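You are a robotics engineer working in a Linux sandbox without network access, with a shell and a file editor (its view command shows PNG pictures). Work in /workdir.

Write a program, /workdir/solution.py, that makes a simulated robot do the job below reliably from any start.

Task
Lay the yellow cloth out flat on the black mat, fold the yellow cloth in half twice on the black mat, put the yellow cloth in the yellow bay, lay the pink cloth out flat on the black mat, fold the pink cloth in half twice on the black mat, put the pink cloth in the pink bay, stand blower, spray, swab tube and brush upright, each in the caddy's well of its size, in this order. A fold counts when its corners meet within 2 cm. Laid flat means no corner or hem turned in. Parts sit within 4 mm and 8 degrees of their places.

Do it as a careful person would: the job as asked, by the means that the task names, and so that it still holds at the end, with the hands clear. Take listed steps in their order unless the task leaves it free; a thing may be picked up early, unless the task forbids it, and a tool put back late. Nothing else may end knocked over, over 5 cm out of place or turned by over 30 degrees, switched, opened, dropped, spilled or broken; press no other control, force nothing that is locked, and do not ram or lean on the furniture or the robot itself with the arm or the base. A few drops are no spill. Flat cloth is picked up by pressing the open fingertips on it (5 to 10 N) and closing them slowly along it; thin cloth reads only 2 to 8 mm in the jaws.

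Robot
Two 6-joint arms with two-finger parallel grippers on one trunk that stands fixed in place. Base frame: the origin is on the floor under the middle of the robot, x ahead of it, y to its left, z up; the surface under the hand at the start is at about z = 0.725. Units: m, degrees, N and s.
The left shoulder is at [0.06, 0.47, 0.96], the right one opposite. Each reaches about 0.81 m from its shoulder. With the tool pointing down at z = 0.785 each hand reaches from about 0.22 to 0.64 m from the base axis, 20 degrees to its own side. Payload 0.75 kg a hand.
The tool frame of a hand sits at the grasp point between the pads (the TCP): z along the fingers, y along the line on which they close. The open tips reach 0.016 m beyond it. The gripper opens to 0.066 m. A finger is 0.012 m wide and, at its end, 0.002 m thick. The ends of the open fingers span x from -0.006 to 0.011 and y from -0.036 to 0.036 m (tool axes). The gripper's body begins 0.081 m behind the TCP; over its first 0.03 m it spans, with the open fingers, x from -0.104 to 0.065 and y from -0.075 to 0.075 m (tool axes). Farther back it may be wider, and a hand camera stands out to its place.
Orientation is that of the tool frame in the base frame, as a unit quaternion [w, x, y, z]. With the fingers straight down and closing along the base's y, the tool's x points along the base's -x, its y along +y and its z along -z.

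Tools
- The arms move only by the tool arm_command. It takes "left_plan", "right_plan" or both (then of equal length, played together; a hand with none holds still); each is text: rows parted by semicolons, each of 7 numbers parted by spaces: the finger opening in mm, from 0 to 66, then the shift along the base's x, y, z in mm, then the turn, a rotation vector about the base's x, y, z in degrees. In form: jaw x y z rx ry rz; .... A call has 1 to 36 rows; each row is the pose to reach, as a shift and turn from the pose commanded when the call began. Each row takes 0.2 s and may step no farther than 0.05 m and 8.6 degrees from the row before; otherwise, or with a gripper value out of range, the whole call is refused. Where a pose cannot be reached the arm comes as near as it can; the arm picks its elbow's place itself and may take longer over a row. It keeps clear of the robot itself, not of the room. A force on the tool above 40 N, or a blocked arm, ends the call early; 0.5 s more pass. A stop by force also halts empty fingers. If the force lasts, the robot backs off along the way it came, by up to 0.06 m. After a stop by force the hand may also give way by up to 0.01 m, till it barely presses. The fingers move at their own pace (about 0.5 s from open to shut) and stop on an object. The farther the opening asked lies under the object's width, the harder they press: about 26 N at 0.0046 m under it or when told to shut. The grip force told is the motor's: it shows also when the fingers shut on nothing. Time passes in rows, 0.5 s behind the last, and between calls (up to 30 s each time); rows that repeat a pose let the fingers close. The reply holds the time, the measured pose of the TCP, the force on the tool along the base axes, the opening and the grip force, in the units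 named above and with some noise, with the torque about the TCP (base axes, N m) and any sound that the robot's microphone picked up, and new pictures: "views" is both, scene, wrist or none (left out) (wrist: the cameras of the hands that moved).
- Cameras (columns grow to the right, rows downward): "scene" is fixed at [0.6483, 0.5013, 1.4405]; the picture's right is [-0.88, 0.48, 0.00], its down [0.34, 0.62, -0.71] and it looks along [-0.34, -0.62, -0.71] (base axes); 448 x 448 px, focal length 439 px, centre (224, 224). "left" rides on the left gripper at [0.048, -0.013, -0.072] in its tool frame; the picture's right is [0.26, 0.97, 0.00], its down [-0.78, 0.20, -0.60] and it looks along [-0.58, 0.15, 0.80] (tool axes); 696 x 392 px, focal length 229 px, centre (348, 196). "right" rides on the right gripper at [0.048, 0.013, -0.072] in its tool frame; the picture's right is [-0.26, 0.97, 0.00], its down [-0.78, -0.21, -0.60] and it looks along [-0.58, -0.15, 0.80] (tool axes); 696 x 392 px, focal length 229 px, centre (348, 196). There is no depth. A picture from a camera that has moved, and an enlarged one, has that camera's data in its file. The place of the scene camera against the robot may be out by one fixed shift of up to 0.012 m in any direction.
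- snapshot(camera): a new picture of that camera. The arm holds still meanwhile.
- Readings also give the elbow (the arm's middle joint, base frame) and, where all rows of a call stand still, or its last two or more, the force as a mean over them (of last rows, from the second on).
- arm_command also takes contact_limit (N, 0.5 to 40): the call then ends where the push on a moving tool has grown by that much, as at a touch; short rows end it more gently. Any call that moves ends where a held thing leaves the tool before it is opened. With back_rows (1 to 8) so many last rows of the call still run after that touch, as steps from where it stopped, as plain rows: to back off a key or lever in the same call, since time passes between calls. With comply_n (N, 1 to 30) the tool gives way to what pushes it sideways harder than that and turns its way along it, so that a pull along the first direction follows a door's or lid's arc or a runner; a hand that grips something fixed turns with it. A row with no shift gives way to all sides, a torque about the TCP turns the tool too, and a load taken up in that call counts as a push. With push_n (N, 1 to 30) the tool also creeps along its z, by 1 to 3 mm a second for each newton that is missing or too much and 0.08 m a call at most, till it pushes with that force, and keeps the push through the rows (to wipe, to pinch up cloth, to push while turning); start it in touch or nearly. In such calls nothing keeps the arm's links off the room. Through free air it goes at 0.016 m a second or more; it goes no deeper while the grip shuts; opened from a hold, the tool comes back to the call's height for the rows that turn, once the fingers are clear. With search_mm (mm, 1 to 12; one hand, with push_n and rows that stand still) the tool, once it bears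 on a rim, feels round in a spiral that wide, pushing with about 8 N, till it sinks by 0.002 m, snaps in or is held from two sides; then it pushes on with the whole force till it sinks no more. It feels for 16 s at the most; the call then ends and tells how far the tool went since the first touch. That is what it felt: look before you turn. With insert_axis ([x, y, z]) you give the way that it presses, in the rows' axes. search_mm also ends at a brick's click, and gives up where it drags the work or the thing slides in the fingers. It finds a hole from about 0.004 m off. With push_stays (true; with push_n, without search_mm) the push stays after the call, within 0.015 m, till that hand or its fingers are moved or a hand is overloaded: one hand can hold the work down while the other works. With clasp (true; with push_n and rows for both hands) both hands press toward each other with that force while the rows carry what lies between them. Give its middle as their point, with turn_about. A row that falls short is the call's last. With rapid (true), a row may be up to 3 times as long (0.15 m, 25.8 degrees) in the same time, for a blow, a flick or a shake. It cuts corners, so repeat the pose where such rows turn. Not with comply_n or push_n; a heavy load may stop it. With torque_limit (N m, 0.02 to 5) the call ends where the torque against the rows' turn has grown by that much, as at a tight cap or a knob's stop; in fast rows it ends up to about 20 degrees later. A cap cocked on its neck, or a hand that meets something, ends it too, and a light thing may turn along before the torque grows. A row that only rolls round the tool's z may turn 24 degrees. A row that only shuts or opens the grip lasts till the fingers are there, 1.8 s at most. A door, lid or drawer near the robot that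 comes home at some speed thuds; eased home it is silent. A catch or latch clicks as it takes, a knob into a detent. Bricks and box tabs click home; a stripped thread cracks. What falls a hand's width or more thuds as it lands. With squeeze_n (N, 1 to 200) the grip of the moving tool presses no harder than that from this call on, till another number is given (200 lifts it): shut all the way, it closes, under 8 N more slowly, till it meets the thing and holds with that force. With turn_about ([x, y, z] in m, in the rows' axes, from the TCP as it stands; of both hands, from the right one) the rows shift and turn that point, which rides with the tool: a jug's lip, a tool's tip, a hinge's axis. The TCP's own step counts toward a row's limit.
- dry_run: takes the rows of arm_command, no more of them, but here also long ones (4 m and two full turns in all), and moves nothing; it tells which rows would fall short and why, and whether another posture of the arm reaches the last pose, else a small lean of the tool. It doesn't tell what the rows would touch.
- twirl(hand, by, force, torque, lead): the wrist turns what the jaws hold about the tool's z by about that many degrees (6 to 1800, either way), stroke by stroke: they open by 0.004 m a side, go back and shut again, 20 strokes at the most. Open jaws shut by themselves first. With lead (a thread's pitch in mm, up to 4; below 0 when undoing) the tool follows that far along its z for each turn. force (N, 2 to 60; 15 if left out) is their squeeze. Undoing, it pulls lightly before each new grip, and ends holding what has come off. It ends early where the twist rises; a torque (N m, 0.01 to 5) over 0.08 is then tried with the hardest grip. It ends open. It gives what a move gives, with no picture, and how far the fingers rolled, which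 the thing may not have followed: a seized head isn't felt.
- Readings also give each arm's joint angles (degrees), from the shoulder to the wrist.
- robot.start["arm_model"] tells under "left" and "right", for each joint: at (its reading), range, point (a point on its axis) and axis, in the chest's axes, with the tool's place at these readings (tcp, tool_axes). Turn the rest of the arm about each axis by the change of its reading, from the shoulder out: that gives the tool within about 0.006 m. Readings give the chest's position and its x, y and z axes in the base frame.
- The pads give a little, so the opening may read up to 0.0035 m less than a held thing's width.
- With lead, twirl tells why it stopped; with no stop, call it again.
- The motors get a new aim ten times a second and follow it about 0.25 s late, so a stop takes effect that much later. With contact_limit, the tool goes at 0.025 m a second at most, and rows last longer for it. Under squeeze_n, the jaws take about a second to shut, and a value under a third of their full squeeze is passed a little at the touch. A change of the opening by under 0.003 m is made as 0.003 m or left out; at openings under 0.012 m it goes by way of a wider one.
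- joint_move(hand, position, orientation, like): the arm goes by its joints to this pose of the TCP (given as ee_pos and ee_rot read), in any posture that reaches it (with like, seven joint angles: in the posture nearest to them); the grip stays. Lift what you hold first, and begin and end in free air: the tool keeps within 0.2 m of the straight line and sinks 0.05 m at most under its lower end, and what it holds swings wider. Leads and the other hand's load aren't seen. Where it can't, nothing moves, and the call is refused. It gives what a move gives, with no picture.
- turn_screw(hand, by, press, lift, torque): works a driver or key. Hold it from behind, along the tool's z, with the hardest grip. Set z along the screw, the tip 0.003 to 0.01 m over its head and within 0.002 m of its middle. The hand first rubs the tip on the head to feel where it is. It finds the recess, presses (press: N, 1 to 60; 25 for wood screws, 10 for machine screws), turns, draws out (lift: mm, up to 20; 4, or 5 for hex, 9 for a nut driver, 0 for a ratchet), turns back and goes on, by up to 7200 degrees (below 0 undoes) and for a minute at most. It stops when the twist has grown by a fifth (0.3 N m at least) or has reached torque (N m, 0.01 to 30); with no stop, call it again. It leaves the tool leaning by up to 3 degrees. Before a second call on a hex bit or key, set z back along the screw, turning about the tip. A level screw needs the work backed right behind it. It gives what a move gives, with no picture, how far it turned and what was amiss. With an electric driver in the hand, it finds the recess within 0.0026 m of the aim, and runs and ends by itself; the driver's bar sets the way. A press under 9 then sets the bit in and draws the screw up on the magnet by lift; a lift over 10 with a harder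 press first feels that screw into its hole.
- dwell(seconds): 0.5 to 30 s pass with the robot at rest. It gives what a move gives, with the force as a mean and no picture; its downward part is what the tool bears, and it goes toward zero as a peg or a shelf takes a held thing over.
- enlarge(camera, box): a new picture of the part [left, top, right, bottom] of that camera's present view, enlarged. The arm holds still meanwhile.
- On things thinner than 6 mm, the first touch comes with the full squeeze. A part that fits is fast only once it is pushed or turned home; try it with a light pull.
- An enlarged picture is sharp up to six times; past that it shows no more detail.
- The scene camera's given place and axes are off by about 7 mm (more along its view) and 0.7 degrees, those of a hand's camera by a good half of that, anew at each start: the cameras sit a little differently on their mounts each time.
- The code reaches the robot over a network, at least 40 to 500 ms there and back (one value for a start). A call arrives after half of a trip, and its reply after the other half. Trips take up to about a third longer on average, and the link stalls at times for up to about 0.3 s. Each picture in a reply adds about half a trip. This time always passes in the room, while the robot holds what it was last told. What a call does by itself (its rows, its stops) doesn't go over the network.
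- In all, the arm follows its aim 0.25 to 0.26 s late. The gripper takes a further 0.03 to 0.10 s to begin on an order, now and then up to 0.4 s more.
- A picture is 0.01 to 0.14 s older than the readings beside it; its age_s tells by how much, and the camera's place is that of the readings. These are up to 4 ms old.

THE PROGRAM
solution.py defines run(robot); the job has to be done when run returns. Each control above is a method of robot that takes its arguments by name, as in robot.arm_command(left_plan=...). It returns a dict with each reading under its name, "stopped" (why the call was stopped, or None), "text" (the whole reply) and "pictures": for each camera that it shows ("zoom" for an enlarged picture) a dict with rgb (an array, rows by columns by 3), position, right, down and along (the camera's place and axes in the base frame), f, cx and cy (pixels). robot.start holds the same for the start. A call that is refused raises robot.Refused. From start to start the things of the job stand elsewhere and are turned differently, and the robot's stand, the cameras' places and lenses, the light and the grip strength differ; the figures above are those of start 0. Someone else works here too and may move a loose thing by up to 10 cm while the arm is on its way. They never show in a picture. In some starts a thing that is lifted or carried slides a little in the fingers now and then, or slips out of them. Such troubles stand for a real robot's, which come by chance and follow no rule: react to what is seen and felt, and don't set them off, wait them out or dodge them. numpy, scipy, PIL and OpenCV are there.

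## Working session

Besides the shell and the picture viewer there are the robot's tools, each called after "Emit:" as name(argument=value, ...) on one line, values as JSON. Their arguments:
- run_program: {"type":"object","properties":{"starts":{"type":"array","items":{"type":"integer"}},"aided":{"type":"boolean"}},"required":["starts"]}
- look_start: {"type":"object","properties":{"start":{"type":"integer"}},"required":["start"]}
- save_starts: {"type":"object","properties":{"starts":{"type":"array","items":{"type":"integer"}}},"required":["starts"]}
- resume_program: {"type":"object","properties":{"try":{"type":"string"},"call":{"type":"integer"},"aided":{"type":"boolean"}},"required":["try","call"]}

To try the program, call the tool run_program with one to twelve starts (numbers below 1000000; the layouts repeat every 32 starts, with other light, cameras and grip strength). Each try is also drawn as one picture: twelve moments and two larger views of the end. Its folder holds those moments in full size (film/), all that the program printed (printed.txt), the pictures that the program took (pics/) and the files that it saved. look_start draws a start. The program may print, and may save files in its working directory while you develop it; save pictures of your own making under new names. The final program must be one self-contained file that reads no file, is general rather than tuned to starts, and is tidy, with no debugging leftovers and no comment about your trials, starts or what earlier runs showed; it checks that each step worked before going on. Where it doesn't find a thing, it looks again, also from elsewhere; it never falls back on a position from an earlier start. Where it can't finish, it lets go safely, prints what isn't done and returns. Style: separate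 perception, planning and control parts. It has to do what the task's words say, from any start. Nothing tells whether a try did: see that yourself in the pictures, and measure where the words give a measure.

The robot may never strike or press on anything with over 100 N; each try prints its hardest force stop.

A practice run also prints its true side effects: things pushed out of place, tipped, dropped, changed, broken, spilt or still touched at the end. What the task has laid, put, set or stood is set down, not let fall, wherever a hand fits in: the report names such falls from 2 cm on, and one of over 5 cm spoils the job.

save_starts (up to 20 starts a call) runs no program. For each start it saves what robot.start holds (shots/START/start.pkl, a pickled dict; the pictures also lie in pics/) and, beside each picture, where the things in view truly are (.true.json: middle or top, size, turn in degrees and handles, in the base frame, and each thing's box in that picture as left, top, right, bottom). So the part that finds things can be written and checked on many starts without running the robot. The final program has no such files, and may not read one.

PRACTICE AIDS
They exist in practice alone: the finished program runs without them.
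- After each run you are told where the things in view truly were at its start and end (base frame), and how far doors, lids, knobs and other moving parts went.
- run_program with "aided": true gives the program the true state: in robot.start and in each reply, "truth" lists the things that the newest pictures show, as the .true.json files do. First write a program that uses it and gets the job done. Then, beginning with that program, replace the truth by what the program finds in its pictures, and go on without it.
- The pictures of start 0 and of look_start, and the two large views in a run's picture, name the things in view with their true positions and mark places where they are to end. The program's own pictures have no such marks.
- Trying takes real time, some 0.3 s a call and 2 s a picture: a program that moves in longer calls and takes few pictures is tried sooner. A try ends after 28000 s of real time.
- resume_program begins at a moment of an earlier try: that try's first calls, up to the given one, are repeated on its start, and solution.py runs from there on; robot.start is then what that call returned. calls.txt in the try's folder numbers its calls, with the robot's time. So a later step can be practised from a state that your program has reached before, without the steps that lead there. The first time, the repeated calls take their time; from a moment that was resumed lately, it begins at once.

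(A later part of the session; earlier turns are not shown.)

```bash
cd /workdir; cat src/b_perception2.py src/c_planning.py src/d_control.py src/e_job.py
```

```text
# --------------------------------------------------------------------------------------
# Perception: the cloths
# --------------------------------------------------------------------------------------
@dataclass
class Corner:
    """A convex point of a silhouette, with the directions in which its two edges leave it."""

    point: np.ndarray
    ahead: np.ndarray
    behind: np.ndarray
    crookedness: float
    index: int

    @property
    def inward(self):
        return unit(self.ahead + self.behind)

    @property
    def angle(self):
        return float(np.degrees(np.arccos(np.clip(self.ahead @ self.behind, -1, 1))))


def fit_line(points):
    """Middle, direction (from the first point to the last) and scatter of points on a line."""
    middle = points.mean(axis=0)
    _, spread, axes = np.linalg.svd(points - middle, full_matrices=False)
    return middle, axes[0] * np.sign(axes[0] @ (points[-1] - points[0])), spread[1] / np.sqrt(len(points))


def crossing(a, along_a, b, along_b):
    return a + along_a * np.linalg.lstsq(np.stack([along_a, -along_b], axis=1), b - a, rcond=None)[0][0]


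class Silhouette:
    """The shape of a cloth seen from above. Its rim runs anticlockwise, a point each mm."""

    def __init__(self, grid, mask, known):
        self.grid, self.mask = grid, mask
        cells = max(cv2.findContours(mask.astype(np.uint8), cv2.RETR_EXTERNAL, cv2.CHAIN_APPROX_NONE)[0], key=len)[:, 0, ::-1]
        unknown = cv2.dilate(np.pad(~known, 1, constant_values=True).astype(np.uint8), np.ones((7, 7), np.uint8))[1:-1, 1:-1]
        self.hidden = float(unknown[cells[:, 0], cells[:, 1]].sum() * grid.step)
        rim = ndimage.gaussian_filter1d(grid.places(cells), 1.5, axis=0, mode="wrap")
        if np.sum(rim[:, 0] * np.roll(rim[:, 1], -1) - rim[:, 1] * np.roll(rim[:, 0], -1)) < 0:
            rim = rim[::-1]
        run = np.concatenate([[0], np.cumsum(np.linalg.norm(np.diff(rim, axis=0), axis=1))])
        self.rim = np.stack([np.interp(np.arange(0, run[-1], 0.001), run, rim[:, k]) for k in (0, 1)], axis=1)
        self.area = float(mask.sum() * grid.step ** 2)
        self.centre = grid.places(np.argwhere(mask).mean(axis=0))
        self.corners = self.find_corners()

    def stretch(self, first, last):
        """The rim's points from one index to another, in that order."""
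        return self.rim[np.arange(first, last, 1 if last > first else -1) % len(self.rim)]

    def find_corners(self, arm=22):
        ahead, behind = np.roll(self.rim, -arm, axis=0) - self.rim, self.rim - np.roll(self.rim, arm, axis=0)
        bend = np.arctan2(behind[:, 0] * ahead[:, 1] - behind[:, 1] * ahead[:, 0], (behind * ahead).sum(axis=1))
        peaks = (bend == ndimage.maximum_filter1d(bend, 2 * arm + 1, mode="wrap")) & (bend > np.radians(24))
        corners = []
        for index in np.flatnonzero(peaks):
            (a, ahead, off_a), (b, behind, off_b) = (fit_line(self.stretch(index + 5 * way, index + 40 * way)) for way in (1, -1))
            point = crossing(a, ahead, b, behind)
            blunt = norm(point - self.rim[index])
            corners.append(Corner(point if blunt < 0.005 else self.rim[index], ahead, behind,
                                  max(off_a, off_b, 0.2 * blunt), int(index)))
        return corners

    def covers(self, places):
        cells = np.moveaxis(self.grid.cells(places), -1, 0)
        return ndimage.map_coordinates(self.mask.astype(np.uint8), cells.reshape(2, -1), order=0).reshape(cells.shape[1:]) > 0

    def section(self, place, along, reach):
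        """From where to where the cloth lies on a line through `place`, within `reach` of it."""
        steps = np.arange(-reach, reach, 0.001)
        runs, count = ndimage.label(self.covers(place + steps[:, None] * along))
        if not count:
            return 0.0, 0.0
        run = steps[runs == runs[np.where(runs > 0, np.abs(steps), np.inf).argmin()]]
        return float(run[0]), float(run[-1])

    def extent(self, along):
        return float((self.rim @ along).min()), float((self.rim @ along).max())


def largest_patch(mask):
    mask = ndimage.binary_fill_holes(cv2.morphologyEx(mask.astype(np.uint8), cv2.MORPH_OPEN, np.ones((3, 3), np.uint8)))
    patches, count = ndimage.label(mask)
    return patches == 1 + np.bincount(patches.ravel(), minlength=2)[1:].argmax()


def cloth_silhouette(view, colour, grid, z=CLOTH_Z, barred=False):
    """The largest patch of the colour outside the barred cells, or None."""
    strength, known = grid.sample(view, colour_strength(view.rgb, colour), z)
    allowed = known & ~np.asarray(barred)
    core = largest_patch((strength > 0.12) & allowed)
    if core.sum() * grid.step ** 2 < 0.003:
        return None
    distance = ndimage.distance_transform_edt(~core) * grid.step
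    around = np.median(np.clip(strength[(distance > 0.005) & (distance < 0.015)], -0.12, 0.05))
    mask = (strength > (np.median(strength[core]) + around) / 2) & allowed & (distance < 0.02)
    return Silhouette(grid, largest_patch(mask), known)


# --------------------------------------------------------------------------------------
# Planning: poses from which to look
# --------------------------------------------------------------------------------------
REST = {"left": Pose(np.array([0.33, 0.33, 1.02]), tool_axes(-25)), "right": Pose(np.array([0.35, -0.47, 1.02]), tool_axes(0))}


def radial(arm, place):
    """Heading from the arm's shoulder to a place."""
    return heading(np.asarray(place)[:2] - arm.shoulder[:2])


def within_reach(arm, pose):
    """The pose, drawn toward the shoulder as far as it takes to reach it."""
    for _ in range(40):
        if arm.inverse(pose)[1] >= 0.015:
            break
        pose = pose.shifted(at_height(-0.01 * direction(radial(arm, pose.p)), 0.0))
    return pose


def joint_path(arm, start, end, count=8):
    """Poses on the way on which the joints turn evenly, never lower than its ends."""
    start, end = within_reach(arm, start), within_reach(arm, end)
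    first, last = arm.inverse(start)[0], arm.inverse(end)[0]
    poses = [arm.forward(first + share * (last - first)) for share in np.linspace(0, 1, count)]
    return [pose.shifted(max(0.0, min(start.tip[2], end.tip[2]) - pose.tip[2]) * UP) for pose in poses]


# The hand as balls (x, y, z in the tool frame, radius).
HAND_BALLS = np.array([(0, 0, -0.01, 0.03), (0, -0.025, -0.055, 0.03), (0, 0.025, -0.055, 0.03), (0, -0.05, -0.1, 0.035),
                       (0, 0.05, -0.1, 0.035), (-0.075, 0, -0.105, 0.038), (-0.03, 0, -0.11, 0.04), (0.04, 0, -0.09, 0.03),
                       (0, 0, -0.15, 0.045), (0, 0, -0.21, 0.045)])


def hands_gap(one, other):
    """The least distance between two hands at these poses."""
    apart = np.linalg.norm(one.apply(HAND_BALLS[:, :3])[:, None] - other.apply(HAND_BALLS[:, :3]), axis=2)
    return float((apart - HAND_BALLS[:, 3] - HAND_BALLS[:, 3:]).min())


def calibration_poses(arm, target):
    """Poses that show the target with the arm's joints at well varied angles."""
    outward = radial(arm, target)
    table = [(0, 5, 0, 0.32), (40, 22, 90, 0.30), (-10, 25, 40, 0.20), (-50, 25, -30, 0.27), (-35, 25, -90, 0.31),
             (5, 22, -100, 0.21), (50, 12, -160, 0.27), (15, 28, 0, 0.33), (-30, 10, 150, 0.24)]
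    poses = []
    for yaw, lean, toward, distance in table:
        axes = tool_axes(outward + yaw, lean, outward + toward)
        poses.append(within_reach(arm, Pose(at_height(target, TABLE_Z) - distance * axes[:, 2], axes)))
    return poses


def viewing_pose(arm, sample, points, heights=(0.48, 0.42, 0.36, 0.30)):
    """The pose whose camera sees most of the points past the open fingers, and most
    squarely from above. `sample` is any view of that camera with open fingers."""
    free, camera = sample.free(8), sample.calibration.camera_in_tool(sample.camera)
    free[:6] = free[-6:] = free[:, :6] = free[:, -6:] = False
    middle, size = points.mean(axis=0), np.array(free.shape[::-1]) - 1
    outward, found = radial(arm, middle), []
    sights = [np.append((np.array([column, row]) - sample.centre) / sample.f, 1.0)
              for column in (250, 300, 350, 400, 450) for row in (60, 90, 120, 160)]
    for yaw, lean in itertools.product(range(-60, 61, 20), range(-10, 41, 10)):
        axes = tool_axes(outward + yaw, lean, outward)
        for sight, height in itertools.product(sights, heights):
            ray = unit(axes @ camera.R @ sight)
            if ray[2] < -0.6:
                eye = Pose(middle + ray * height / ray[2], axes @ camera.R)
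                columns, rows = np.clip(sample.project(points, eye)[0], 0, size).astype(int).T
                merit = 4 * free[rows, columns].mean() - np.arccos(-ray[2]) - 0.001 * abs(yaw) - 0.2 * height
                found.append((merit, eye))
    for _, eye in sorted(found, key=lambda entry: -entry[0]):
        if arm.reaches(eye @ camera.inverse()):
            return eye @ camera.inverse()
    raise Unfinished("no pose was found from which to look")


def hanging_pose(arm, tip, yaw):
    """The fingertips at `tip`, leaning outward no more than it takes to get there."""
    for lean in range(0, 81, 2):
        pose = tip_pose(tip, tool_axes(yaw, lean, radial(arm, tip)))
        if arm.inverse(pose)[1] >= 0.015:
            break
    return pose


def pinching_poses(arm, tip, closing):
    """Poses in reach with both fingertips on the surface at `tip`, closing along the
    heading `closing`; the handiest first."""
    found = []
    for yaw in (closing + 90, closing - 90):
        twist = abs(wrap(yaw - radial(arm, tip)))
        for lean in range(0, 41, 2):
            pose = tip_pose(tip, tool_axes(yaw, lean if twist < 90 else -0.7 * lean))
            if arm.reaches(pose) and arm.reaches(pose.shifted(0.03 * UP)):
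                found.append((lean + 0.1 * twist, pose))
                break
    return sorted(found, key=lambda entry: entry[0])


# --------------------------------------------------------------------------------------
# Control: the arms and the cameras
# --------------------------------------------------------------------------------------
ROW_TIME = 0.2
JOINT_LAG = np.radians([0.12, 0.6, 0.3, 0.0, 0.0, 0.0])
TRIM_LIMIT = np.array([0.025] * 3 + [0.06] * 3)
STIFFNESS = 1400.0


class Unfinished(Exception):
    """A step of the job cannot be done."""


class Rig:
    """Moves the hands to calibrated poses. It keeps track of the commanded pose, since the
    robot's rows count from there, and trims away what the soft joints lag behind it."""

    def __init__(self, robot):
        self.robot, self.reading = robot, robot.start
        chest = np.array(robot.start["chest position"])
        self.kinematics = {hand: Kinematics(robot.start["arm_model"][hand], chest) for hand in HANDS}
        self.calibration = Calibration(self.kinematics, robot.start)
        self.commanded = {hand: read_pose(self.reading, hand) for hand in HANDS}
        self.aim = {hand: self.pose(hand) for hand in HANDS}
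        self.trim = {hand: np.zeros(6) for hand in HANDS}
        self.leaning = {hand: np.zeros(6) for hand in HANDS}
        self.adrift = set()
        self.jaw = {hand: min(1000 * self.reading[hand + "_width"], FULL_OPEN) for hand in HANDS}

    def pose(self, hand):
        """Where the tool truly is."""
        return self.calibration.correction(hand, joint_angles(self.reading, hand)) @ read_pose(self.reading, hand)

    def width(self, hand):
        return self.reading[hand + "_width"]

    def force(self, hand):
        return np.array(self.reading.get(hand + "_mean force", self.reading[hand + "_ft_force"]))

    def joints_for(self, hand, pose):
        return self.kinematics[hand].inverse(self.calibration.as_read(hand, pose))[0]

    def command_for(self, hand, pose):
        """The command that leads the pose by what the joints' friction will hold back."""
        arm, read = self.kinematics[hand], self.calibration.as_read(hand, pose)
        q = arm.inverse(read)[0]
        ahead = arm.forward(q + JOINT_LAG * self.leaning[hand]) @ arm.forward(q).inverse() @ read
        return Pose(ahead.p + self.trim[hand][:3], turn(self.trim[hand][3:]) @ ahead.R)

    def lean_into(self, hand, before, after):
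        """Notes which way each joint last moves on the way between two poses."""
        share = max(0.0, 1 - 0.015 / max(norm(after.p - before.p), 0.002 * before.angle_to(after), 1e-6))
        change = self.joints_for(hand, after) - self.joints_for(hand, before.toward(after, share))
        self.leaning[hand] = np.clip(self.leaning[hand] + change / np.radians(0.2), -1, 1)

    def play(self, rows, **options):
        """Sends rows of (commanded pose, opening) for each hand. Gives why it stopped, if it did."""
        count = len(next(iter(rows.values())))
        for first in range(0, count, 36):
            plans = {}
            for hand, part in rows.items():
                origin = self.commanded[hand]
                numbers = [(jaw, *(1000 * (pose.p - origin.p)), *np.degrees(turn_vector(pose.R @ origin.R.T)))
                           for pose, jaw in part[first:first + 36]]
                plans[hand + "_plan"] = "; ".join(" ".join(f"{v:.3f}" for v in row) for row in numbers)
            self.reading = self.robot.arm_command(**plans, **options)
            short = re.search(r"out of reach\D*(\d+)", self.reading["text"])
            last = first + int(short.group(1)) if short else min(first + 36, count)
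            for hand, part in rows.items():
                self.commanded[hand], self.jaw[hand] = part[last - 1]
            if self.reading["stopped"] or short:
                dbg("STOP", self.reading["stopped"], self.reading["text"][:200].split("\ntime")[0])  #dbg
                for hand in rows:
                    self.aim[hand], self.trim[hand] = self.pose(hand), np.zeros(6)
                    if self.reading["stopped"] or hand + " hand out of reach" in self.reading["text"]:
                        self.commanded[hand] = read_pose(self.reading, hand)
                self.adrift |= set(rows) if short else set()
                return self.reading["stopped"] or "out of reach"
        return None

    def follow(self, paths, speed=0.2, jaws=None, pause=0, **options):
        """Takes the hands together through their lists of poses, at `speed` at the most."""
        paths = {hand: path if isinstance(path, list) else [path] for hand, path in paths.items()}
        jaws = {**self.jaw, **(jaws or {})}
        marks, lengths = {hand: [self.commanded[hand]] for hand in paths}, [0.0]
        for goals in zip(*paths.values()):
            for hand, goal in zip(paths, goals):
                self.lean_into(hand, self.aim[hand], goal)
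                self.aim[hand] = goal
            goals = {hand: self.command_for(hand, self.aim[hand]) for hand in paths}
            lengths.append(lengths[-1] + 1e-6 + max(
                max(norm(goal.p - marks[hand][-1].p) / min(speed * ROW_TIME, 0.048), marks[hand][-1].angle_to(goal) / 8.2)
                for hand, goal in goals.items()))
            for hand, goal in goals.items():
                marks[hand].append(goal)
        count = int(np.ceil(lengths[-1]))
        shares = np.interp(np.linspace(0, lengths[-1], count + 1)[1:], lengths, np.arange(len(lengths)))
        legs = np.minimum(shares.astype(int), len(lengths) - 2)
        rows = {hand: [(poses[leg].toward(poses[leg + 1], share - leg), jaws[hand]) for leg, share in zip(legs, shares)]
                + [(poses[-1], jaws[hand])] * pause for hand, poses in marks.items()}
        return self.play(rows, **options)

    def recover(self, hand):
        """Gives a hand that fell short of a row, or whose wrist has flipped over, a known
        command again, in the posture that the plans assume."""
        if hand not in self.adrift and joint_angles(self.reading, hand)[4] > 0:
            return
        dbg("RECOVER", hand)  #dbg
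        self.follow({hand: self.pose(hand).shifted(max(0.0, 0.87 - self.pose(hand).tip[2]) * UP)})
        like = np.insert(np.degrees(self.kinematics[hand].inverse(REST[hand])[0]), 2, 0.0)
        x, y, z, w = Rotation.from_matrix(REST[hand].R).as_quat()
        self.reading = self.robot.joint_move(hand=hand, position=REST[hand].p.tolist(), orientation=[w, x, y, z], like=like.tolist())
        self.commanded[hand], self.aim[hand], self.trim[hand] = read_pose(self.reading, hand), self.pose(hand), np.zeros(6)
        self.adrift.discard(hand)

    def travel(self, goals, over=0.84, **options):
        """Takes empty hands to their goals: up to the height `over`, across by the joints,
        so that no wrist runs into its end, and down."""
        paths = {}
        for hand, goal in goals.items():
            self.recover(hand)
            start, end = (pose.shifted(max(0.0, over - pose.tip[2]) * UP) for pose in (self.aim[hand], goal))
            paths[hand] = joint_path(self.kinematics[hand], start, end) + [goal]
        return self.follow(paths, speed=0.24, **options)

    def miss(self, hand):
        """Shift and turn from where the tool is to where it was aimed."""
        pose, aim = self.pose(hand), self.aim[hand]
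        return np.concatenate([aim.p - pose.p, turn_vector(aim.R @ pose.R.T)])

    def settle(self, hands, within=0.0015, tries=4, axes=(1, 1, 1)):
        """Trims the command till the tools rest at their aims. Gives whether they do."""
        weights = np.array([*axes, 1, 1, 1], float)
        for _ in range(tries):
            off = [hand for hand in hands if norm(self.miss(hand)[:3] * axes) > within
                   or norm(self.miss(hand)[3:]) > np.radians(1.5)]
            if not off:
                return True
            for hand in off:
                miss = weights * self.miss(hand)
                self.lean_into(hand, self.aim[hand].shifted(-miss[:3]), self.aim[hand])
                self.trim[hand] = np.clip(self.trim[hand] + 0.6 * miss, -TRIM_LIMIT, TRIM_LIMIT)
            if self.follow({hand: self.aim[hand] for hand in off}, pause=1):
                return False
        return all(norm(self.miss(hand)[:3] * axes) <= within for hand in hands)

    def grip(self, jaws, rows=1, **options):
        """Changes the openings evenly over so many rows; the hands hold still."""
        return self.play({hand: [(self.commanded[hand], self.jaw[hand] + (jaw - self.jaw[hand]) * (k + 1) / rows)
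                                 for k in range(rows)] for hand, jaw in jaws.items()}, **options)

    def press(self, hands, force, deepest=0.012):
        """Lowers the hands, which are just over the surface, till each bears on it with `force`."""
        sunk = {hand: 0.0 for hand in hands}
        for _ in range(5):
            steps = {hand: np.clip((force - self.force(hand)[2]) / STIFFNESS, -0.004, deepest - sunk[hand]) for hand in hands}
            steps = {hand: step for hand, step in steps.items() if abs(step) > 0.001}
            if not steps:
                break
            for hand, step in steps.items():
                sunk[hand] += step
                self.aim[hand] = self.aim[hand].shifted(-step * UP)
            self.play({hand: [(self.commanded[hand].shifted(-step * UP), self.jaw[hand])] * 3 for hand, step in steps.items()})

    def look(self, camera, box=None):
        """A new view of a camera, or of the part `box` of its picture, enlarged."""
        if box is None:
            picture = self.robot.snapshot(camera=camera)["pictures"][camera]
        else:
            picture = self.robot.enlarge(camera=camera, box=[int(v) for v in box])["pictures"]["zoom"]
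        return View(picture, camera, self.calibration, self.reading)


# --------------------------------------------------------------------------------------
# The job: finding one's bearings
# --------------------------------------------------------------------------------------
def rest(rig, *hands):
    rig.follow({hand: REST[hand] for hand in hands})


def find_mat_and_caddy(rig):
    """Rough places of both, from as many viewpoints as it takes."""
    found, arm = {}, rig.kinematics["right"]
    for spot in [(0.42, -0.2), (0.35, -0.05), (0.38, -0.4), (0.55, -0.25), (0.3, -0.25)]:
        pose = within_reach(arm, Pose(at_height(spot, 1.06), tool_axes(10)))
        rig.follow({"right": pose}, jaws={"right": 0}, pause=1)
        view = rig.look("right")
        for thing in ("mat", "caddy"):
            contrast, place = search_place(view, thing)
            dbg(thing, contrast, place)  #dbg
            if contrast > found.get(thing, (0.1,))[0]:
                found[thing] = (contrast, place)
        if len(found) == 2:
            return view, {thing: place for thing, (_, place) in found.items()}
    raise Unfinished("the mat and the caddy were not both found")


def calibrate(rig):
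    """Fits both arms' errors and the places of mat and caddy to pictures from many poses."""
    calibration = rig.calibration
    rest(rig, "left")
    first, places = find_mat_and_caddy(rig)
    calibration.values.update({(thing, "place"): place for thing, place in places.items()})
    views, world = {"right": [first], "left": []}, [("mat", "place"), ("caddy", "place")]
    errors = {hand: [(hand, part) for part in ("joints", "mount", "stand")] for hand in HANDS}
    for hand, share in (("right", 0.35), ("left", -0.15)):
        target = (1 - share) * places["mat"][:2] + share * places["caddy"][:2]
        for pose in calibration_poses(rig.kinematics[hand], target):
            rig.follow({hand: pose}, jaws={hand: 0}, pause=1)
            views[hand].append(rig.look(hand))
        rest(rig, hand)
        for count, reaches in ((1, (28, 14, 6)), (3, (20, 8)), (6, (14, 5)), (len(views[hand]), (10, 4))):
            fit_outlines(calibration, views[hand][:count], errors[hand] + world * (hand == "right"), reaches)
    fit_outlines(calibration, views["left"] + views["right"], errors["left"] + errors["right"] + world, (4, 2))
    for hand in HANDS:
        rig.aim[hand] = rig.pose(hand)
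        fitting = fit_outlines(calibration, views[hand], errors[hand], (2,))
        dbg(hand, fitting, [np.round(calibration.values[k] * (57.3 if k[1] == "joints" else 1000), 1) for k in errors[hand] + world])  #dbg
        if fitting < 300:
            raise Unfinished(f"the {hand} camera could not be calibrated")
```

```bash
cd /workdir; cat dev/xlib.py; cat dev/build.py dev/dbg.py
```

```text
def variant():
    m=__import__('re').search(r'start(\d+)',os.getcwd()); dbg('cwd',os.getcwd())
    if m: return int(m.group(1))%100
    for k in range(100):
        try: os.mkdir(f'/workdir/dev/locks/{k}'); dbg('variant',k); return k
        except FileExistsError: pass
def begin(robot):
    rig=Rig(robot); rig.samples={h:View(robot.start['pictures'][h],h,rig.calibration,robot.start) for h in HANDS}
    calibrate(rig); checkpoint(rig,'cal'); return rig
def mm(v): return np.round(np.array(v)*1000,1).tolist()
def state(rig,hs,name): dbg(name,{h:(mm(rig.pose(h).tip),rig.force(h).round(1).tolist(),mm(rig.width(h)),rig.reading[h+'_grip_force']) for h in hs})
def pinch(rig,poses,opening=30,force=7):
    hs=list(poses)
    rig.follow({h:[Pose(at_height(rig.aim[h].p,max(rig.aim[h].p[2],0.84)),rig.aim[h].R),p.shifted(0.07*UP),p.shifted(0.012*UP)] for h,p in poses.items()},jaws={h:opening for h in hs},pause=1)
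    rig.settle(hs,0.003,2)
    rig.follow({h:p.shifted(-0.002*UP) for h,p in poses.items()},speed=0.05,pause=2)
    rig.press(hs,force); state(rig,hs,'pressed')
    rig.play({h:[(rig.commanded[h],j) for j in list(np.arange(opening-7,11,-7.))+[0]] for h in hs}); state(rig,hs,'shut')
def cl(name=None):
    name=name or _ST.get('cloth','yellow'); t=truth(name+' cloth'); dbg(name,t['own_corners'],t['lies_open'],t['top_z']); return np.array(t['own_corners'])
def shot(rig,name,c=(0.45,0.0,0.8),half=110):
    v=rig.__dict__.get('_sv') or rig.look('scene'); rig._sv=v
    u=v.project(np.array(c))[0]; u=np.clip(u,half,448-half)
    z=rig.look('scene',[u[0]-half,u[1]-half,u[0]+half,u[1]+half]); dimg(name,z.rgb); return z
def survey(rig,centre,half=0.2,name='s',h='right',cover=0.16):
    centre=np.array(centre)[:2]
    pts=np.array([at_height(centre+cover*np.array([a,b]),MAT_Z) for a in np.linspace(-1,1,7) for b in np.linspace(-1,1,7)])
    P=viewing_pose(rig.kinematics[h],rig.samples[h],pts)
    rig.follow({h:[Pose(at_height(rig.aim[h].p,max(rig.aim[h].p[2],0.85)),rig.aim[h].R),P]},jaws={h:66},pause=2)
    g=Grid(centre-half,centre+half,0.001)
    v=rig.look(h); u=v.project(g.points(MAT_Z)[::20,::20])[0].reshape(-1,2); lo=np.clip(u.min(0),0,[696,392]); hi=np.clip(u.max(0),0,[696,392])
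    z=rig.look(h,[*lo,*hi]); im,k=g.sample(z,z.rgb,MAT_Z+0.002); im[~k]//=3; im=im.copy()
    t=truth(_ST.get('cloth','yellow')+' cloth')
    if t:
        for i,c in enumerate(t['own_corners']):
            u=g.cells(c)[::-1].astype(int); cv2.circle(im,tuple(map(int,u)),3,(0,255,0),1); cv2.putText(im,str(i),tuple(map(int,u+4)),0,0.4,(0,255,255),1)
    dimg(name,im); dsave(name,([(v,z)],dict(_ST['truth']))); return z
def yaw_of(p): return heading(np.cross(p.R[:,1],UP))
def path(rig,ways,**k):
    """ways: hand -> list of (x,y,z,yaw)"""
    return rig.follow({h:[hanging_pose(rig.kinematics[h],np.array(w[:3],float),w[3]) for w in W] for h,W in ways.items()},**k)
def seg(a,b,n): a,b=np.array(a,float),np.array(b,float); return [a+(b-a)*(k+1)/n for k in range(n)]
def here(rig,h): return np.array([*rig.aim[h].tip,yaw_of(rig.aim[h])])
def rapid(rig,ways):
    rows={}
    for h,W in ways.items():
        P=[hanging_pose(rig.kinematics[h],np.array(w[:3],float),w[3]) if not isinstance(w,Pose) else w for w in W]
        rows[h]=[(rig.command_for(h,p),rig.jaw[h]) for p in P]; rig.aim[h]=P[-1]
    return rig.play(rows,rapid=True)
def let_go(rig,hs,opening=30):
    rig.grip({h:opening for h in hs},1)
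    rig.follow({h:[rig.aim[h].shifted(0.03*UP),rig.aim[h].shifted(0.08*UP)] for h in hs},speed=0.1)
def peek(rig,h,name,half=0.05):
    v=rig.samples[h]; cam=rig.calibration.camera_in_tool(h); u=v.project(np.array([0,0,0.012]),cam)[0]
    z=rig.look(h,[u[0]-130,u[1]-80,u[0]+130,u[1]+66]); dimg(name,cv2.resize(z.rgb,None,fx=0.6,fy=0.6,interpolation=cv2.INTER_AREA)); return z
def down(rig,poses,opening,force=7):
    hs=list(poses)
    if len(hs)==2: dbg('hands gap',mm(hands_gap(*poses.values())))
    rig.travel({h:p.shifted(0.035*UP) for h,p in poses.items()},over=0.80,jaws={h:opening for h in hs},pause=1)
    rig.follow({h:p.shifted(0.02*UP) for h,p in poses.items()},speed=0.05,pause=1); state(rig,hs,'hover'); rig.settle(hs,0.002,3)
    rig.follow({h:p.shifted(-0.002*UP) for h,p in poses.items()},speed=0.05,pause=2)
    rig.press(hs,force); state(rig,hs,'pressed')
def draw(S,view,name,marks=()):
    g=S.grid; im,k=g.sample(view,view.rgb,CLOTH_Z); im[~k]//=3; im=im.copy()
    P=lambda p: tuple(int(round(v)) for v in g.cells(p)[::-1])
    for c in S.corners:
        for d in (c.ahead,c.behind): cv2.line(im,P(c.point),P(c.point+0.02*d),(0,120,255),1)
        cv2.putText(im,f'{c.angle:.0f}/{c.crookedness*1000:.1f}',P(c.point-0.012*c.inward+[0,-0.015]),0,0.33,(0,200,255),1)
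    t=truth(_ST.get('cloth','yellow')+' cloth')
    if t:
        for i,c in enumerate(t['own_corners']): cv2.circle(im,P(c),3,(0,255,0),1); cv2.putText(im,str(i),P(np.array(c[:2])+0.006),0,0.4,(0,255,0),1)
    for a,b in marks: cv2.line(im,P(a),P(b),(255,0,0),2)
    dimg(name,im)
def caddy_mask(rig,g):
    loc=rig.calibration.place('caddy').inverse().apply(g.points(0.0))
    return (np.abs(loc[...,0])<0.175)&(np.abs(loc[...,1])<0.095)
def see(rig,centre,h,name,colour=None,half=0.22,cover=0.16):
    colour=colour or _ST.get('cloth','yellow'); centre=np.array(centre)[:2]
    pts=np.array([at_height(centre+cover*np.array([a,b]),MAT_Z) for a in np.linspace(-1,1,7) for b in np.linspace(-1,1,7)])
    P=viewing_pose(rig.kinematics[h],rig.samples[h],pts); o='left' if h=='right' else 'right'
    rig.travel({h:P,o:REST[o]},jaws={h:66},pause=2)
    g=Grid(centre-half,centre+half,0.001)
    u=rig.samples[h].project(g.points(MAT_Z)[::20,::20],rig.pose(h)@rig.calibration.camera_in_tool(h))[0].reshape(-1,2); lo=np.clip(u.min(0),0,[696,392]); hi=np.clip(u.max(0),0,[696,392])
    z=rig.look(h,[*lo,*hi]); S=cloth_silhouette(z,colour,g,barred=caddy_mask(rig,g)); S.view=z
    dsave(name,(z,g,dict(_ST['truth']))); dbg('see',name,'area %.2f hidden %.3f'%(S.area/0.0625,S.hidden))
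    if truth(colour+' cloth'): cl()
    return S
def close(rig,hs,opening,shift=None):
    steps=list(np.arange(opening-7,11,-7.))+[0]; shift=shift or {h:np.zeros(3) for h in hs}
    rig.play({h:[(rig.commanded[h].shifted(shift[h]*(1-j/opening)),j) for j in steps] for h in hs})
    for h in hs: rig.aim[h]=rig.aim[h].shifted(shift[h])
    state(rig,hs,'shut')
def surface(rig,xy):
    loc=rig.calibration.place('mat').inverse().apply(at_height(xy,0))
    return MAT_Z if np.all(np.abs(loc[:2])<MAT_SIZE/2) else TABLE_Z
def tips(pose,w): return (pose.tip-pose.R[:,1]*w/2000)[:2],(pose.tip+pose.R[:,1]*w/2000)[:2]
def corner_grip(rig,h,S,point,inward,opening=45):
    for d in np.arange(0.022,0.05,0.002):
        a,b=S.section(point+d*inward,left_of(inward),0.04)
        if b-a>=opening/1000: break
    xy=point+d*inward+left_of(inward)*(a+b)/2
    P=pinching_poses(rig.kinematics[h],at_height(xy,surface(rig,xy)),heading(inward)+90)
    return P[0] if P else None
def lift_check(rig,hs):
    rig.follow({h:rig.aim[h].shifted(0.04*UP) for h in hs},speed=0.08); state(rig,hs,'lifted')
    return all(rig.width(h)>0.0008 for h in hs)
def near_yaw(arm,tip,yaw):
    r=radial(arm,tip); return r+wrap(yaw-r)
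def one_hand(rig,h,pose,body,start,end,hang,twist=0,opening=45):
    """body: direction from the grip to the cloth's body"""
    arm=rig.kinematics[h]
    down(rig,{h:pose},opening); close(rig,[h],opening)
    if not lift_check(rig,[h]): let_go(rig,[h],45); return False
    a=here(rig,h); a[3]=near_yaw(arm,a,a[3]); start,end=np.array(start),np.array(end)
    yaw=near_yaw(arm,(start+end)/2,a[3]+heading(start-end)-heading(body)+twist); r=radial(arm,(start+end)/2)
    yaw=r+np.clip(yaw-r,-135,135); dbg('yaw',a[3],yaw)
    top=np.array([*(0.6*a[:2]+0.4*start),MAT_Z+hang,(a[3]+yaw)/2]); s=np.array([*start,MAT_Z+hang-0.01,yaw]); e=np.array([*end,MAT_Z+0.018,yaw])
    path(rig,{h:seg(a,top,3)+seg(top,s,2)},pause=4); state(rig,[h],'hang')
    path(rig,{h:seg(s,e,8)},speed=0.2); state(rig,[h],'laid'); let_go(rig,[h],45); return True
def edge_grips(rig,S,A,B,opening=45,inset=0.015,outer=0.0,least=0):
    """A,B rim points, body on the left of A->B"""
    along=unit(B-A); n=left_of(along); G=[]
    for p,u in ((A,along),(B,-along)):
        for d in np.arange(inset,0.06,0.002):
            a,b=S.section(p+d*u+0.02*n,n,0.05)
            if b-a>=0.032: break
        mid=min(a-outer+opening/2000,(a+b)/2) if b-a<opening/1000 else a-outer+opening/2000
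        G.append(p+d*u+(0.02+mid)*n)
    G.sort(key=lambda p:-p[1]); poses={}
    for h,xy in zip(HANDS,G):
        arm=rig.kinematics[h]; tip=at_height(xy,surface(rig,xy)); P=pinching_poses(arm,tip,heading(n))
        if not P: dbg('no grip',h,xy); return None
        p=P[0][1]; lean=np.degrees(np.arccos(-p.R[2,2]))
        if lean<least: p=tip_pose(tip,tool_axes(yaw_of(p),least))
        poses[h]=p; dbg(h,'grip',xy,'yaw %.0f lean %.0f'%(yaw_of(p),max(lean,least)))
    return poses,n
def spread(rig,poses,n,start,end,slack=0.004,opening=45,hang=0.275,lean=14,shift=0.0):
    """lays with the held edge along y; start,end: middles"""
    down(rig,poses,opening); close(rig,HANDS,opening,{h:at_height(n*shift,0) for h in HANDS})
    if not lift_check(rig,HANDS): let_go(rig,HANDS,45); return False
    A={h:here(rig,h) for h in HANDS}; m0=(A['left']+A['right'])[:2]/2; v=(A['left']-A['right'])[:2]; gap=norm(v)-slack; h0=heading(v)
    def at(m,z,hd):
        out={}
        for h,sg in zip(HANDS,(1,-1)):
            arm=rig.kinematics[h]; tip=at_height(m+sg*gap/2*direction(hd),z)
            for l in range(lean,81,2):
                p=tip_pose(tip,tool_axes(A[h][3]+hd-h0,l,radial(arm,tip)))
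                if arm.inverse(p)[1]>0.015: break
            out[h]=p
        return out
    def go(W,**k): Q=[at(w[:2],w[2],w[3]) for w in W]; return rig.follow({h:[q[h] for q in Q] for h in HANDS},**k)
    a=np.array([*m0,A['left'][2],h0]); s=np.array([*start,MAT_Z+hang,90]); top=np.array([*(0.4*m0+0.6*np.array(start)),MAT_Z+hang+0.01,(h0+90)/2]); e=np.array([*end,MAT_Z+0.012,90])
    go(seg(a,top,4)+seg(top,s,2),speed=0.15,pause=5); state(rig,HANDS,'hang'); shot(rig,'hang2',at_height(start,0.88),120)
    go(seg(s,e,8),speed=0.15,pause=1); state(rig,HANDS,'laid'); let_go(rig,HANDS,45); return True
class Pair:
    """two hands holding an edge"""
    def __init__(s,rig,lean=14):
        s.rig=rig; s.A={h:here(rig,h) for h in HANDS}; A=s.A; s.lean=lean
        v=(A['left']-A['right'])[:2]; s.h0=heading(v); s.now=np.array([*((A['left']+A['right'])[:2]/2),A['left'][2],s.h0,norm(v)])
    def at(s,w):
        out={}
        for h,sg in zip(HANDS,(1,-1)):
            arm=s.rig.kinematics[h]; tip=at_height(w[:2]+sg*w[4]/2*direction(w[3]),w[2])
            for l in range(s.lean,81,2):
                p=tip_pose(tip,tool_axes(s.A[h][3]+w[3]-s.h0,l,radial(arm,tip)))
                if arm.inverse(p)[1]>0.015: break
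            out[h]=p
        return out
    def to(s,n=1,**k):
        w=s.now.copy()
        for i,key in enumerate(('x','y','z','hd','gap')):
            if key in k: w[i]=k.pop(key)
        Q=[s.at(u) for u in seg(s.now,w,n)]; s.now=w
        return s.rig.follow({h:[q[h] for q in Q] for h in HANDS},**k)
    def fast(s,offs):
        Q=[s.at(s.now+np.array([*o,0,0])) for o in offs]; s.now=s.now+np.array([*offs[-1],0,0])
        return rapid(s.rig,{h:[q[h] for q in Q] for h in HANDS})
    def gap(s): return norm(s.rig.pose('left').tip-s.rig.pose('right').tip)
def runno(): return int(os.getcwd().split('/')[-1][:3])
def tc(rig):
    """true corners in my frame"""
    c=np.array(truth(_ST.get('cloth','yellow')+' cloth')['own_corners']); m=truth('black mat')['top']
    x,y,a=rig.calibration.values['mat','place']
    return (c[:,:2]-m[:2])@about_z(np.degrees(a))[:2,:2].T+[x,y]
def edge_pinch(rig,A,B,kind,opening,m,inset=0.015,least=0,z=None):
    """A left corner, B right corner; n toward the body"""
    poses={}; drift={}
    for h,p,u,n in (('left',A[0],unit(B[0]-A[0]),A[1]),('right',B[0],unit(A[0]-B[0]),B[1])):
        w=opening/2000
        if kind=='diag': xy=p+unit(u+n)*(w+m); clo=heading(u-n); dr=(u+n)*w*0.707
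        if kind=='hem': xy=p+u*inset+n*(w+m); clo=heading(n); dr=n*w
        if kind=='par': xy=p+n*inset+u*(w+m); clo=heading(u); dr=u*w
        tip=at_height(xy,z or surface(rig,xy)); P=pinching_poses(rig.kinematics[h],tip,clo)
        if not P: dbg('no grip',h,xy); return None
        q=P[0][1]; lean=np.degrees(np.arccos(-q.R[2,2]))
        if lean<least: q=tip_pose(tip,tool_axes(yaw_of(q),least))
        poses[h]=q; drift[h]=at_height(dr,0); dbg(h,'grip',xy,'yaw %.0f lean %.0f'%(yaw_of(q),max(lean,least)))
    return poses,drift
def side(rig,near):
    c=tc(rig); o=np.argsort(c[:,0]); e=o[:2] if near else o[2:]; e=e[np.argsort(-c[e,1])]
    n=left_of(unit(c[e[1]]-c[e[0]])); n=n if n@(c.mean(0)-c[e[0]])>0 else -n
    return (c[e[0]],n),(c[e[1]],n)
def tauten(rig,p,want=10):
    for k in range(8):
        d=direction(p.now[3]); pull=(rig.force('right')-rig.force('left'))[:2]@d
        if k and pull>want: break
        p.to(gap=p.now[4]+0.012,speed=0.05,pause=1)
    dbg('taut',k,mm(p.now[4]),mm(p.gap()),round(pull,1)); p.now[4]=p.gap()
def spin(pose,axis,deg):
    """turn about a horizontal axis through the tips"""
    return tip_pose(pose.tip,turn(at_height(unit(axis),0)*np.radians(deg))@pose.R)
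def reach_lean(arm,pose):
    r=radial(arm,pose.tip)
    for l in range(0,70,2):
        p=spin(pose,left_of(direction(r)),-l)
        if arm.inverse(p)[1]>0.012: break
    return p
def aimed(rig,h,tip,yaw,lean=0,toward=0):
    return reach_lean(rig.kinematics[h],tip_pose(tip,tool_axes(yaw,lean,toward)))
def grid_rows(pat,hgt=300):
    pass
def line_poses(rig,w):
    """w: x,y,z,heading left->right,gap,pitch,roll (tips toward the left of the heading)"""
    x,y,z,u,g,pitch,roll=w; d=direction(u); out={}
    for h,sg in zip(HANDS,(-1,1)):
        p=tip_pose(at_height(np.array([x,y])+sg*g/2*d,z),tool_axes(u+(180 if sg>0 and not _ST.get('same') else 0),pitch,u+(180 if sg>0 else 0)))
        out[h]=reach_lean(rig.kinematics[h],spin(p,d,roll))
    return out
def line_go(rig,W,**k):
    Q=[line_poses(rig,w) for w in W]
    bad=[(h,i) for i,q in enumerate(Q) for h in HANDS if not rig.kinematics[h].reaches(q[h],0.005)]
    dbg('line gap',mm(min(hands_gap(*q.values()) for q in Q)),bad)
    return rig.follow({h:[q[h] for q in Q] for h in HANDS},**k)
def line_fold(rig,L,Rr,opening,pitch,turnto,end,roll,sweep=0.03,force=7,squeeze=200,last=0,hang=0.135,run=0.15,name='fold',inset=None):
    u=heading(Rr-L); m=(L+Rr)/2; A=np.array([*m,MAT_Z,u,norm(L-Rr),pitch,0]); P=line_poses(rig,A)
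    dbg('FOLD',opening,pitch,turnto,roll,squeeze,last,{h:np.degrees(np.arcsin(P[h].R[2,1])).round() for h in HANDS})
    down(rig,P,opening,force)
    rig.play({h:[(rig.commanded[h],j) for j in list(np.arange(opening-7,last+11,-7.))+[last]] for h in HANDS});
    if rig.reading['stopped']: rig.grip({h:last for h in HANDS})
    state(rig,HANDS,'shut'); cl()
    gap=norm(rig.pose('left').tip-rig.pose('right').tip); A[4]=gap; A[2]+=0.01
    b=direction(turnto+90); B=A+[0,0,0.14,0,0.008,0,0]; C=np.array([*(np.array(end)+run*b),MAT_Z+hang,turnto,gap+0.008,pitch,0]); D=np.array([*end,MAT_Z+(0.018 if _ST.get('same') else 0.014),turnto,gap,pitch,roll])
    line_go(rig,seg(A,B,3),speed=0.1,pause=1); state(rig,HANDS,'up'); cl(); line_go(rig,seg(B,C,3),speed=0.1,pause=2); cl(); shot(rig,'hang',at_height(C,0.78),70)
    line_go(rig,seg(C,D,6),speed=0.1,pause=1); state(rig,HANDS,'laid'); cl()
    rig.grip({h:18+last for h in HANDS},1)
    E=D+[*(-sweep*b),0.003,0,0,0,0]; line_go(rig,[E,E+[*(-0.01*b),0.05,0,0.06,0,0]],speed=0.08)
    c=np.array(end)+0.055*b
    S=see(rig,c,'right',name,half=0.17); draw(S,S.view,name); shot(rig,'end',at_height(c,0.74),65); checkpoint(rig); return S
def second(rig,inset=(0.018,0.018)):
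    c=tc(rig); o=np.argsort(c[:,1]); Rr,L=c[o[:2]].mean(0),c[o[2:]].mean(0); n=left_of(unit(Rr-L)); m=(L+Rr)/2
    return m-n*(0.122-inset[0]),m-n*inset[1]
def jaw_view(rig,h,name):
    v=rig.samples[h]; cam=rig.calibration.camera_in_tool(h); u=v.project(np.array([0,0,0.008]),cam)[0]
    z=rig.look(h,[u[0]-75,u[1]-50,u[0]+75,u[1]+75]); im=np.clip(255*(z.rgb/255.)**0.6,0,255).astype(np.uint8); dimg(name,im)
def scoop_pose(rig,h,point,inward,opening,off,tilt,yaw=None,z=MAT_Z):
    """outer fingertip `off` outside of point"""
    arm=rig.kinematics[h]; xy=point+inward*(opening/2000-off); tip=at_height(xy,z)
    if yaw is None: p=pinching_poses(arm,tip,heading(inward))[0][1]
    else: p=aimed(rig,h,tip,yaw)
    p=spin(p,left_of(inward),-tilt)
    return p.shifted(np.sin(np.radians(tilt))*opening/2000*UP)
def scoop(rig,h,point,inward,opening=36,off=0.010,tilt=8,drift=1,yaw=None):
    P=scoop_pose(rig,h,point,inward,opening,off,tilt,yaw); down(rig,{h:P},opening); jaw_view(rig,h,'open')
    s=at_height(inward*opening/2000*drift,-np.sin(np.radians(tilt))*opening/2000); base=rig.commanded[h]
    if rig.play({h:[(base.shifted(s*(1-j/opening)),j) for j in list(np.arange(opening-7,11,-7.))+[0]]}): rig.grip({h:0})
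    rig.aim[h]=rig.aim[h].shifted(s); state(rig,[h],'shut'); jaw_view(rig,h,'shut'); cl(); return P
"""build.py [exp file]: dev build keeps #dbg lines; 'final' strips them"""
import sys,glob,re
src=''.join(open(f).read() for f in sorted(glob.glob('/workdir/src/*.py')))
mode=sys.argv[1] if len(sys.argv)>1 else 'dev'
if mode=='final':
    out='\n'.join(l for l in src.split('\n') if not l.rstrip().endswith('#dbg'))
    open('/workdir/solution.py','w').write(out)
else:
    out=src+'\n\n'+open('/workdir/dev/dbg.py').read()
    open('/workdir/dev/sol.py','w').write(out)
    if mode=='lib': sys.exit()
    if mode!='dev': out+='\n\n'+open(mode).read()
    out+='\n\nrun=wrap_run(run)\n'
    open('/workdir/solution.py','w').write(out)
import pickle, time, os, traceback
np.set_printoptions(precision=4,suppress=True,linewidth=200)
_ST={'n':0,'log':[],'truth':{},'t':0,'img':0}
def dbg(*a):
    with open('dbg.txt','a') as f: print(f"[{_ST['n']} {_ST['t']:.0f}s]",*a,file=f)
def dimg(name,im):
    _ST['img']+=1
    os.makedirs('d',exist_ok=True); cv2.imwrite(f"d/{_ST['n']:03d}_{name}.png",im[...,::-1] if im.ndim==3 else im)
def dsave(name,obj):
    os.makedirs('d',exist_ok=True); pickle.dump(obj,open(f"d/{_ST['n']:03d}_{name}.pkl",'wb'))
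def _truth(r):
    T=r.get('truth')
    if isinstance(T,dict): T=T.get('things',[])
    for t in T or []: _ST['truth'][t['name']]=t
def truth(n): return _ST['truth'].get(n)
class Tap:
    def __init__(s,robot): s._r=robot; s.start=robot.start; s.Refused=robot.Refused; _truth(robot.start)
    def __getattr__(s,n):
        f=getattr(s._r,n)
        def g(**k):
            t=time.time()
            try: r=f(**k)
            except Exception as e:
                _ST['n']+=1; dbg('REFUSED',n,e); raise
            _ST['n']+=1; _ST['t']=r.get('time',_ST['t']); _truth(r)
            _ST['log'].append((_ST['n'],n,k,{a:b for a,b in r.items() if a!='pictures'},time.time()-t))
            return r
        return g
def checkpoint(obj,name=''):
    """state for resume_program"""
    rig=obj.rig if hasattr(obj,'rig') else obj
    robot=rig.robot; rig.robot=None
    os.makedirs('ck',exist_ok=True); pickle.dump((obj,_ST['n'],_ST['truth']),open(f"ck/{_ST['n']:03d}{name}.pkl",'wb')); rig.robot=robot
class _U(pickle.Unpickler):
    def find_class(s,m,n):
        if n in globals() and isinstance(globals()[n],type) and not m.startswith(('numpy','scipy','builtins')): return globals()[n]
        return super().find_class(m,n)
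def dload(f): return _U(open(f,'rb')).load()
def restore(f,robot):
    obj,_ST['n'],T=dload(f); _ST['truth'].update(T); rig=obj.rig if hasattr(obj,'rig') else obj
    rig.robot=robot
    return obj
def wrap_run(f):
    def run(robot):
        import sys,types
        m=sys.modules.get(Pose.__module__)
        if m is None or getattr(m,'Pose',None) is not Pose:
            m=types.ModuleType(Pose.__module__); m.__dict__.update(globals()); sys.modules[Pose.__module__]=m
        t=time.time()
        try: f(Tap(robot))
        except Exception:
            dbg(traceback.format_exc()); raise
        finally:
            dbg('real time %.0f cpu %.0f'%(time.time()-t,time.process_time())); pickle.dump(_ST['log'],open('log.pkl','wb'))
    return run
```

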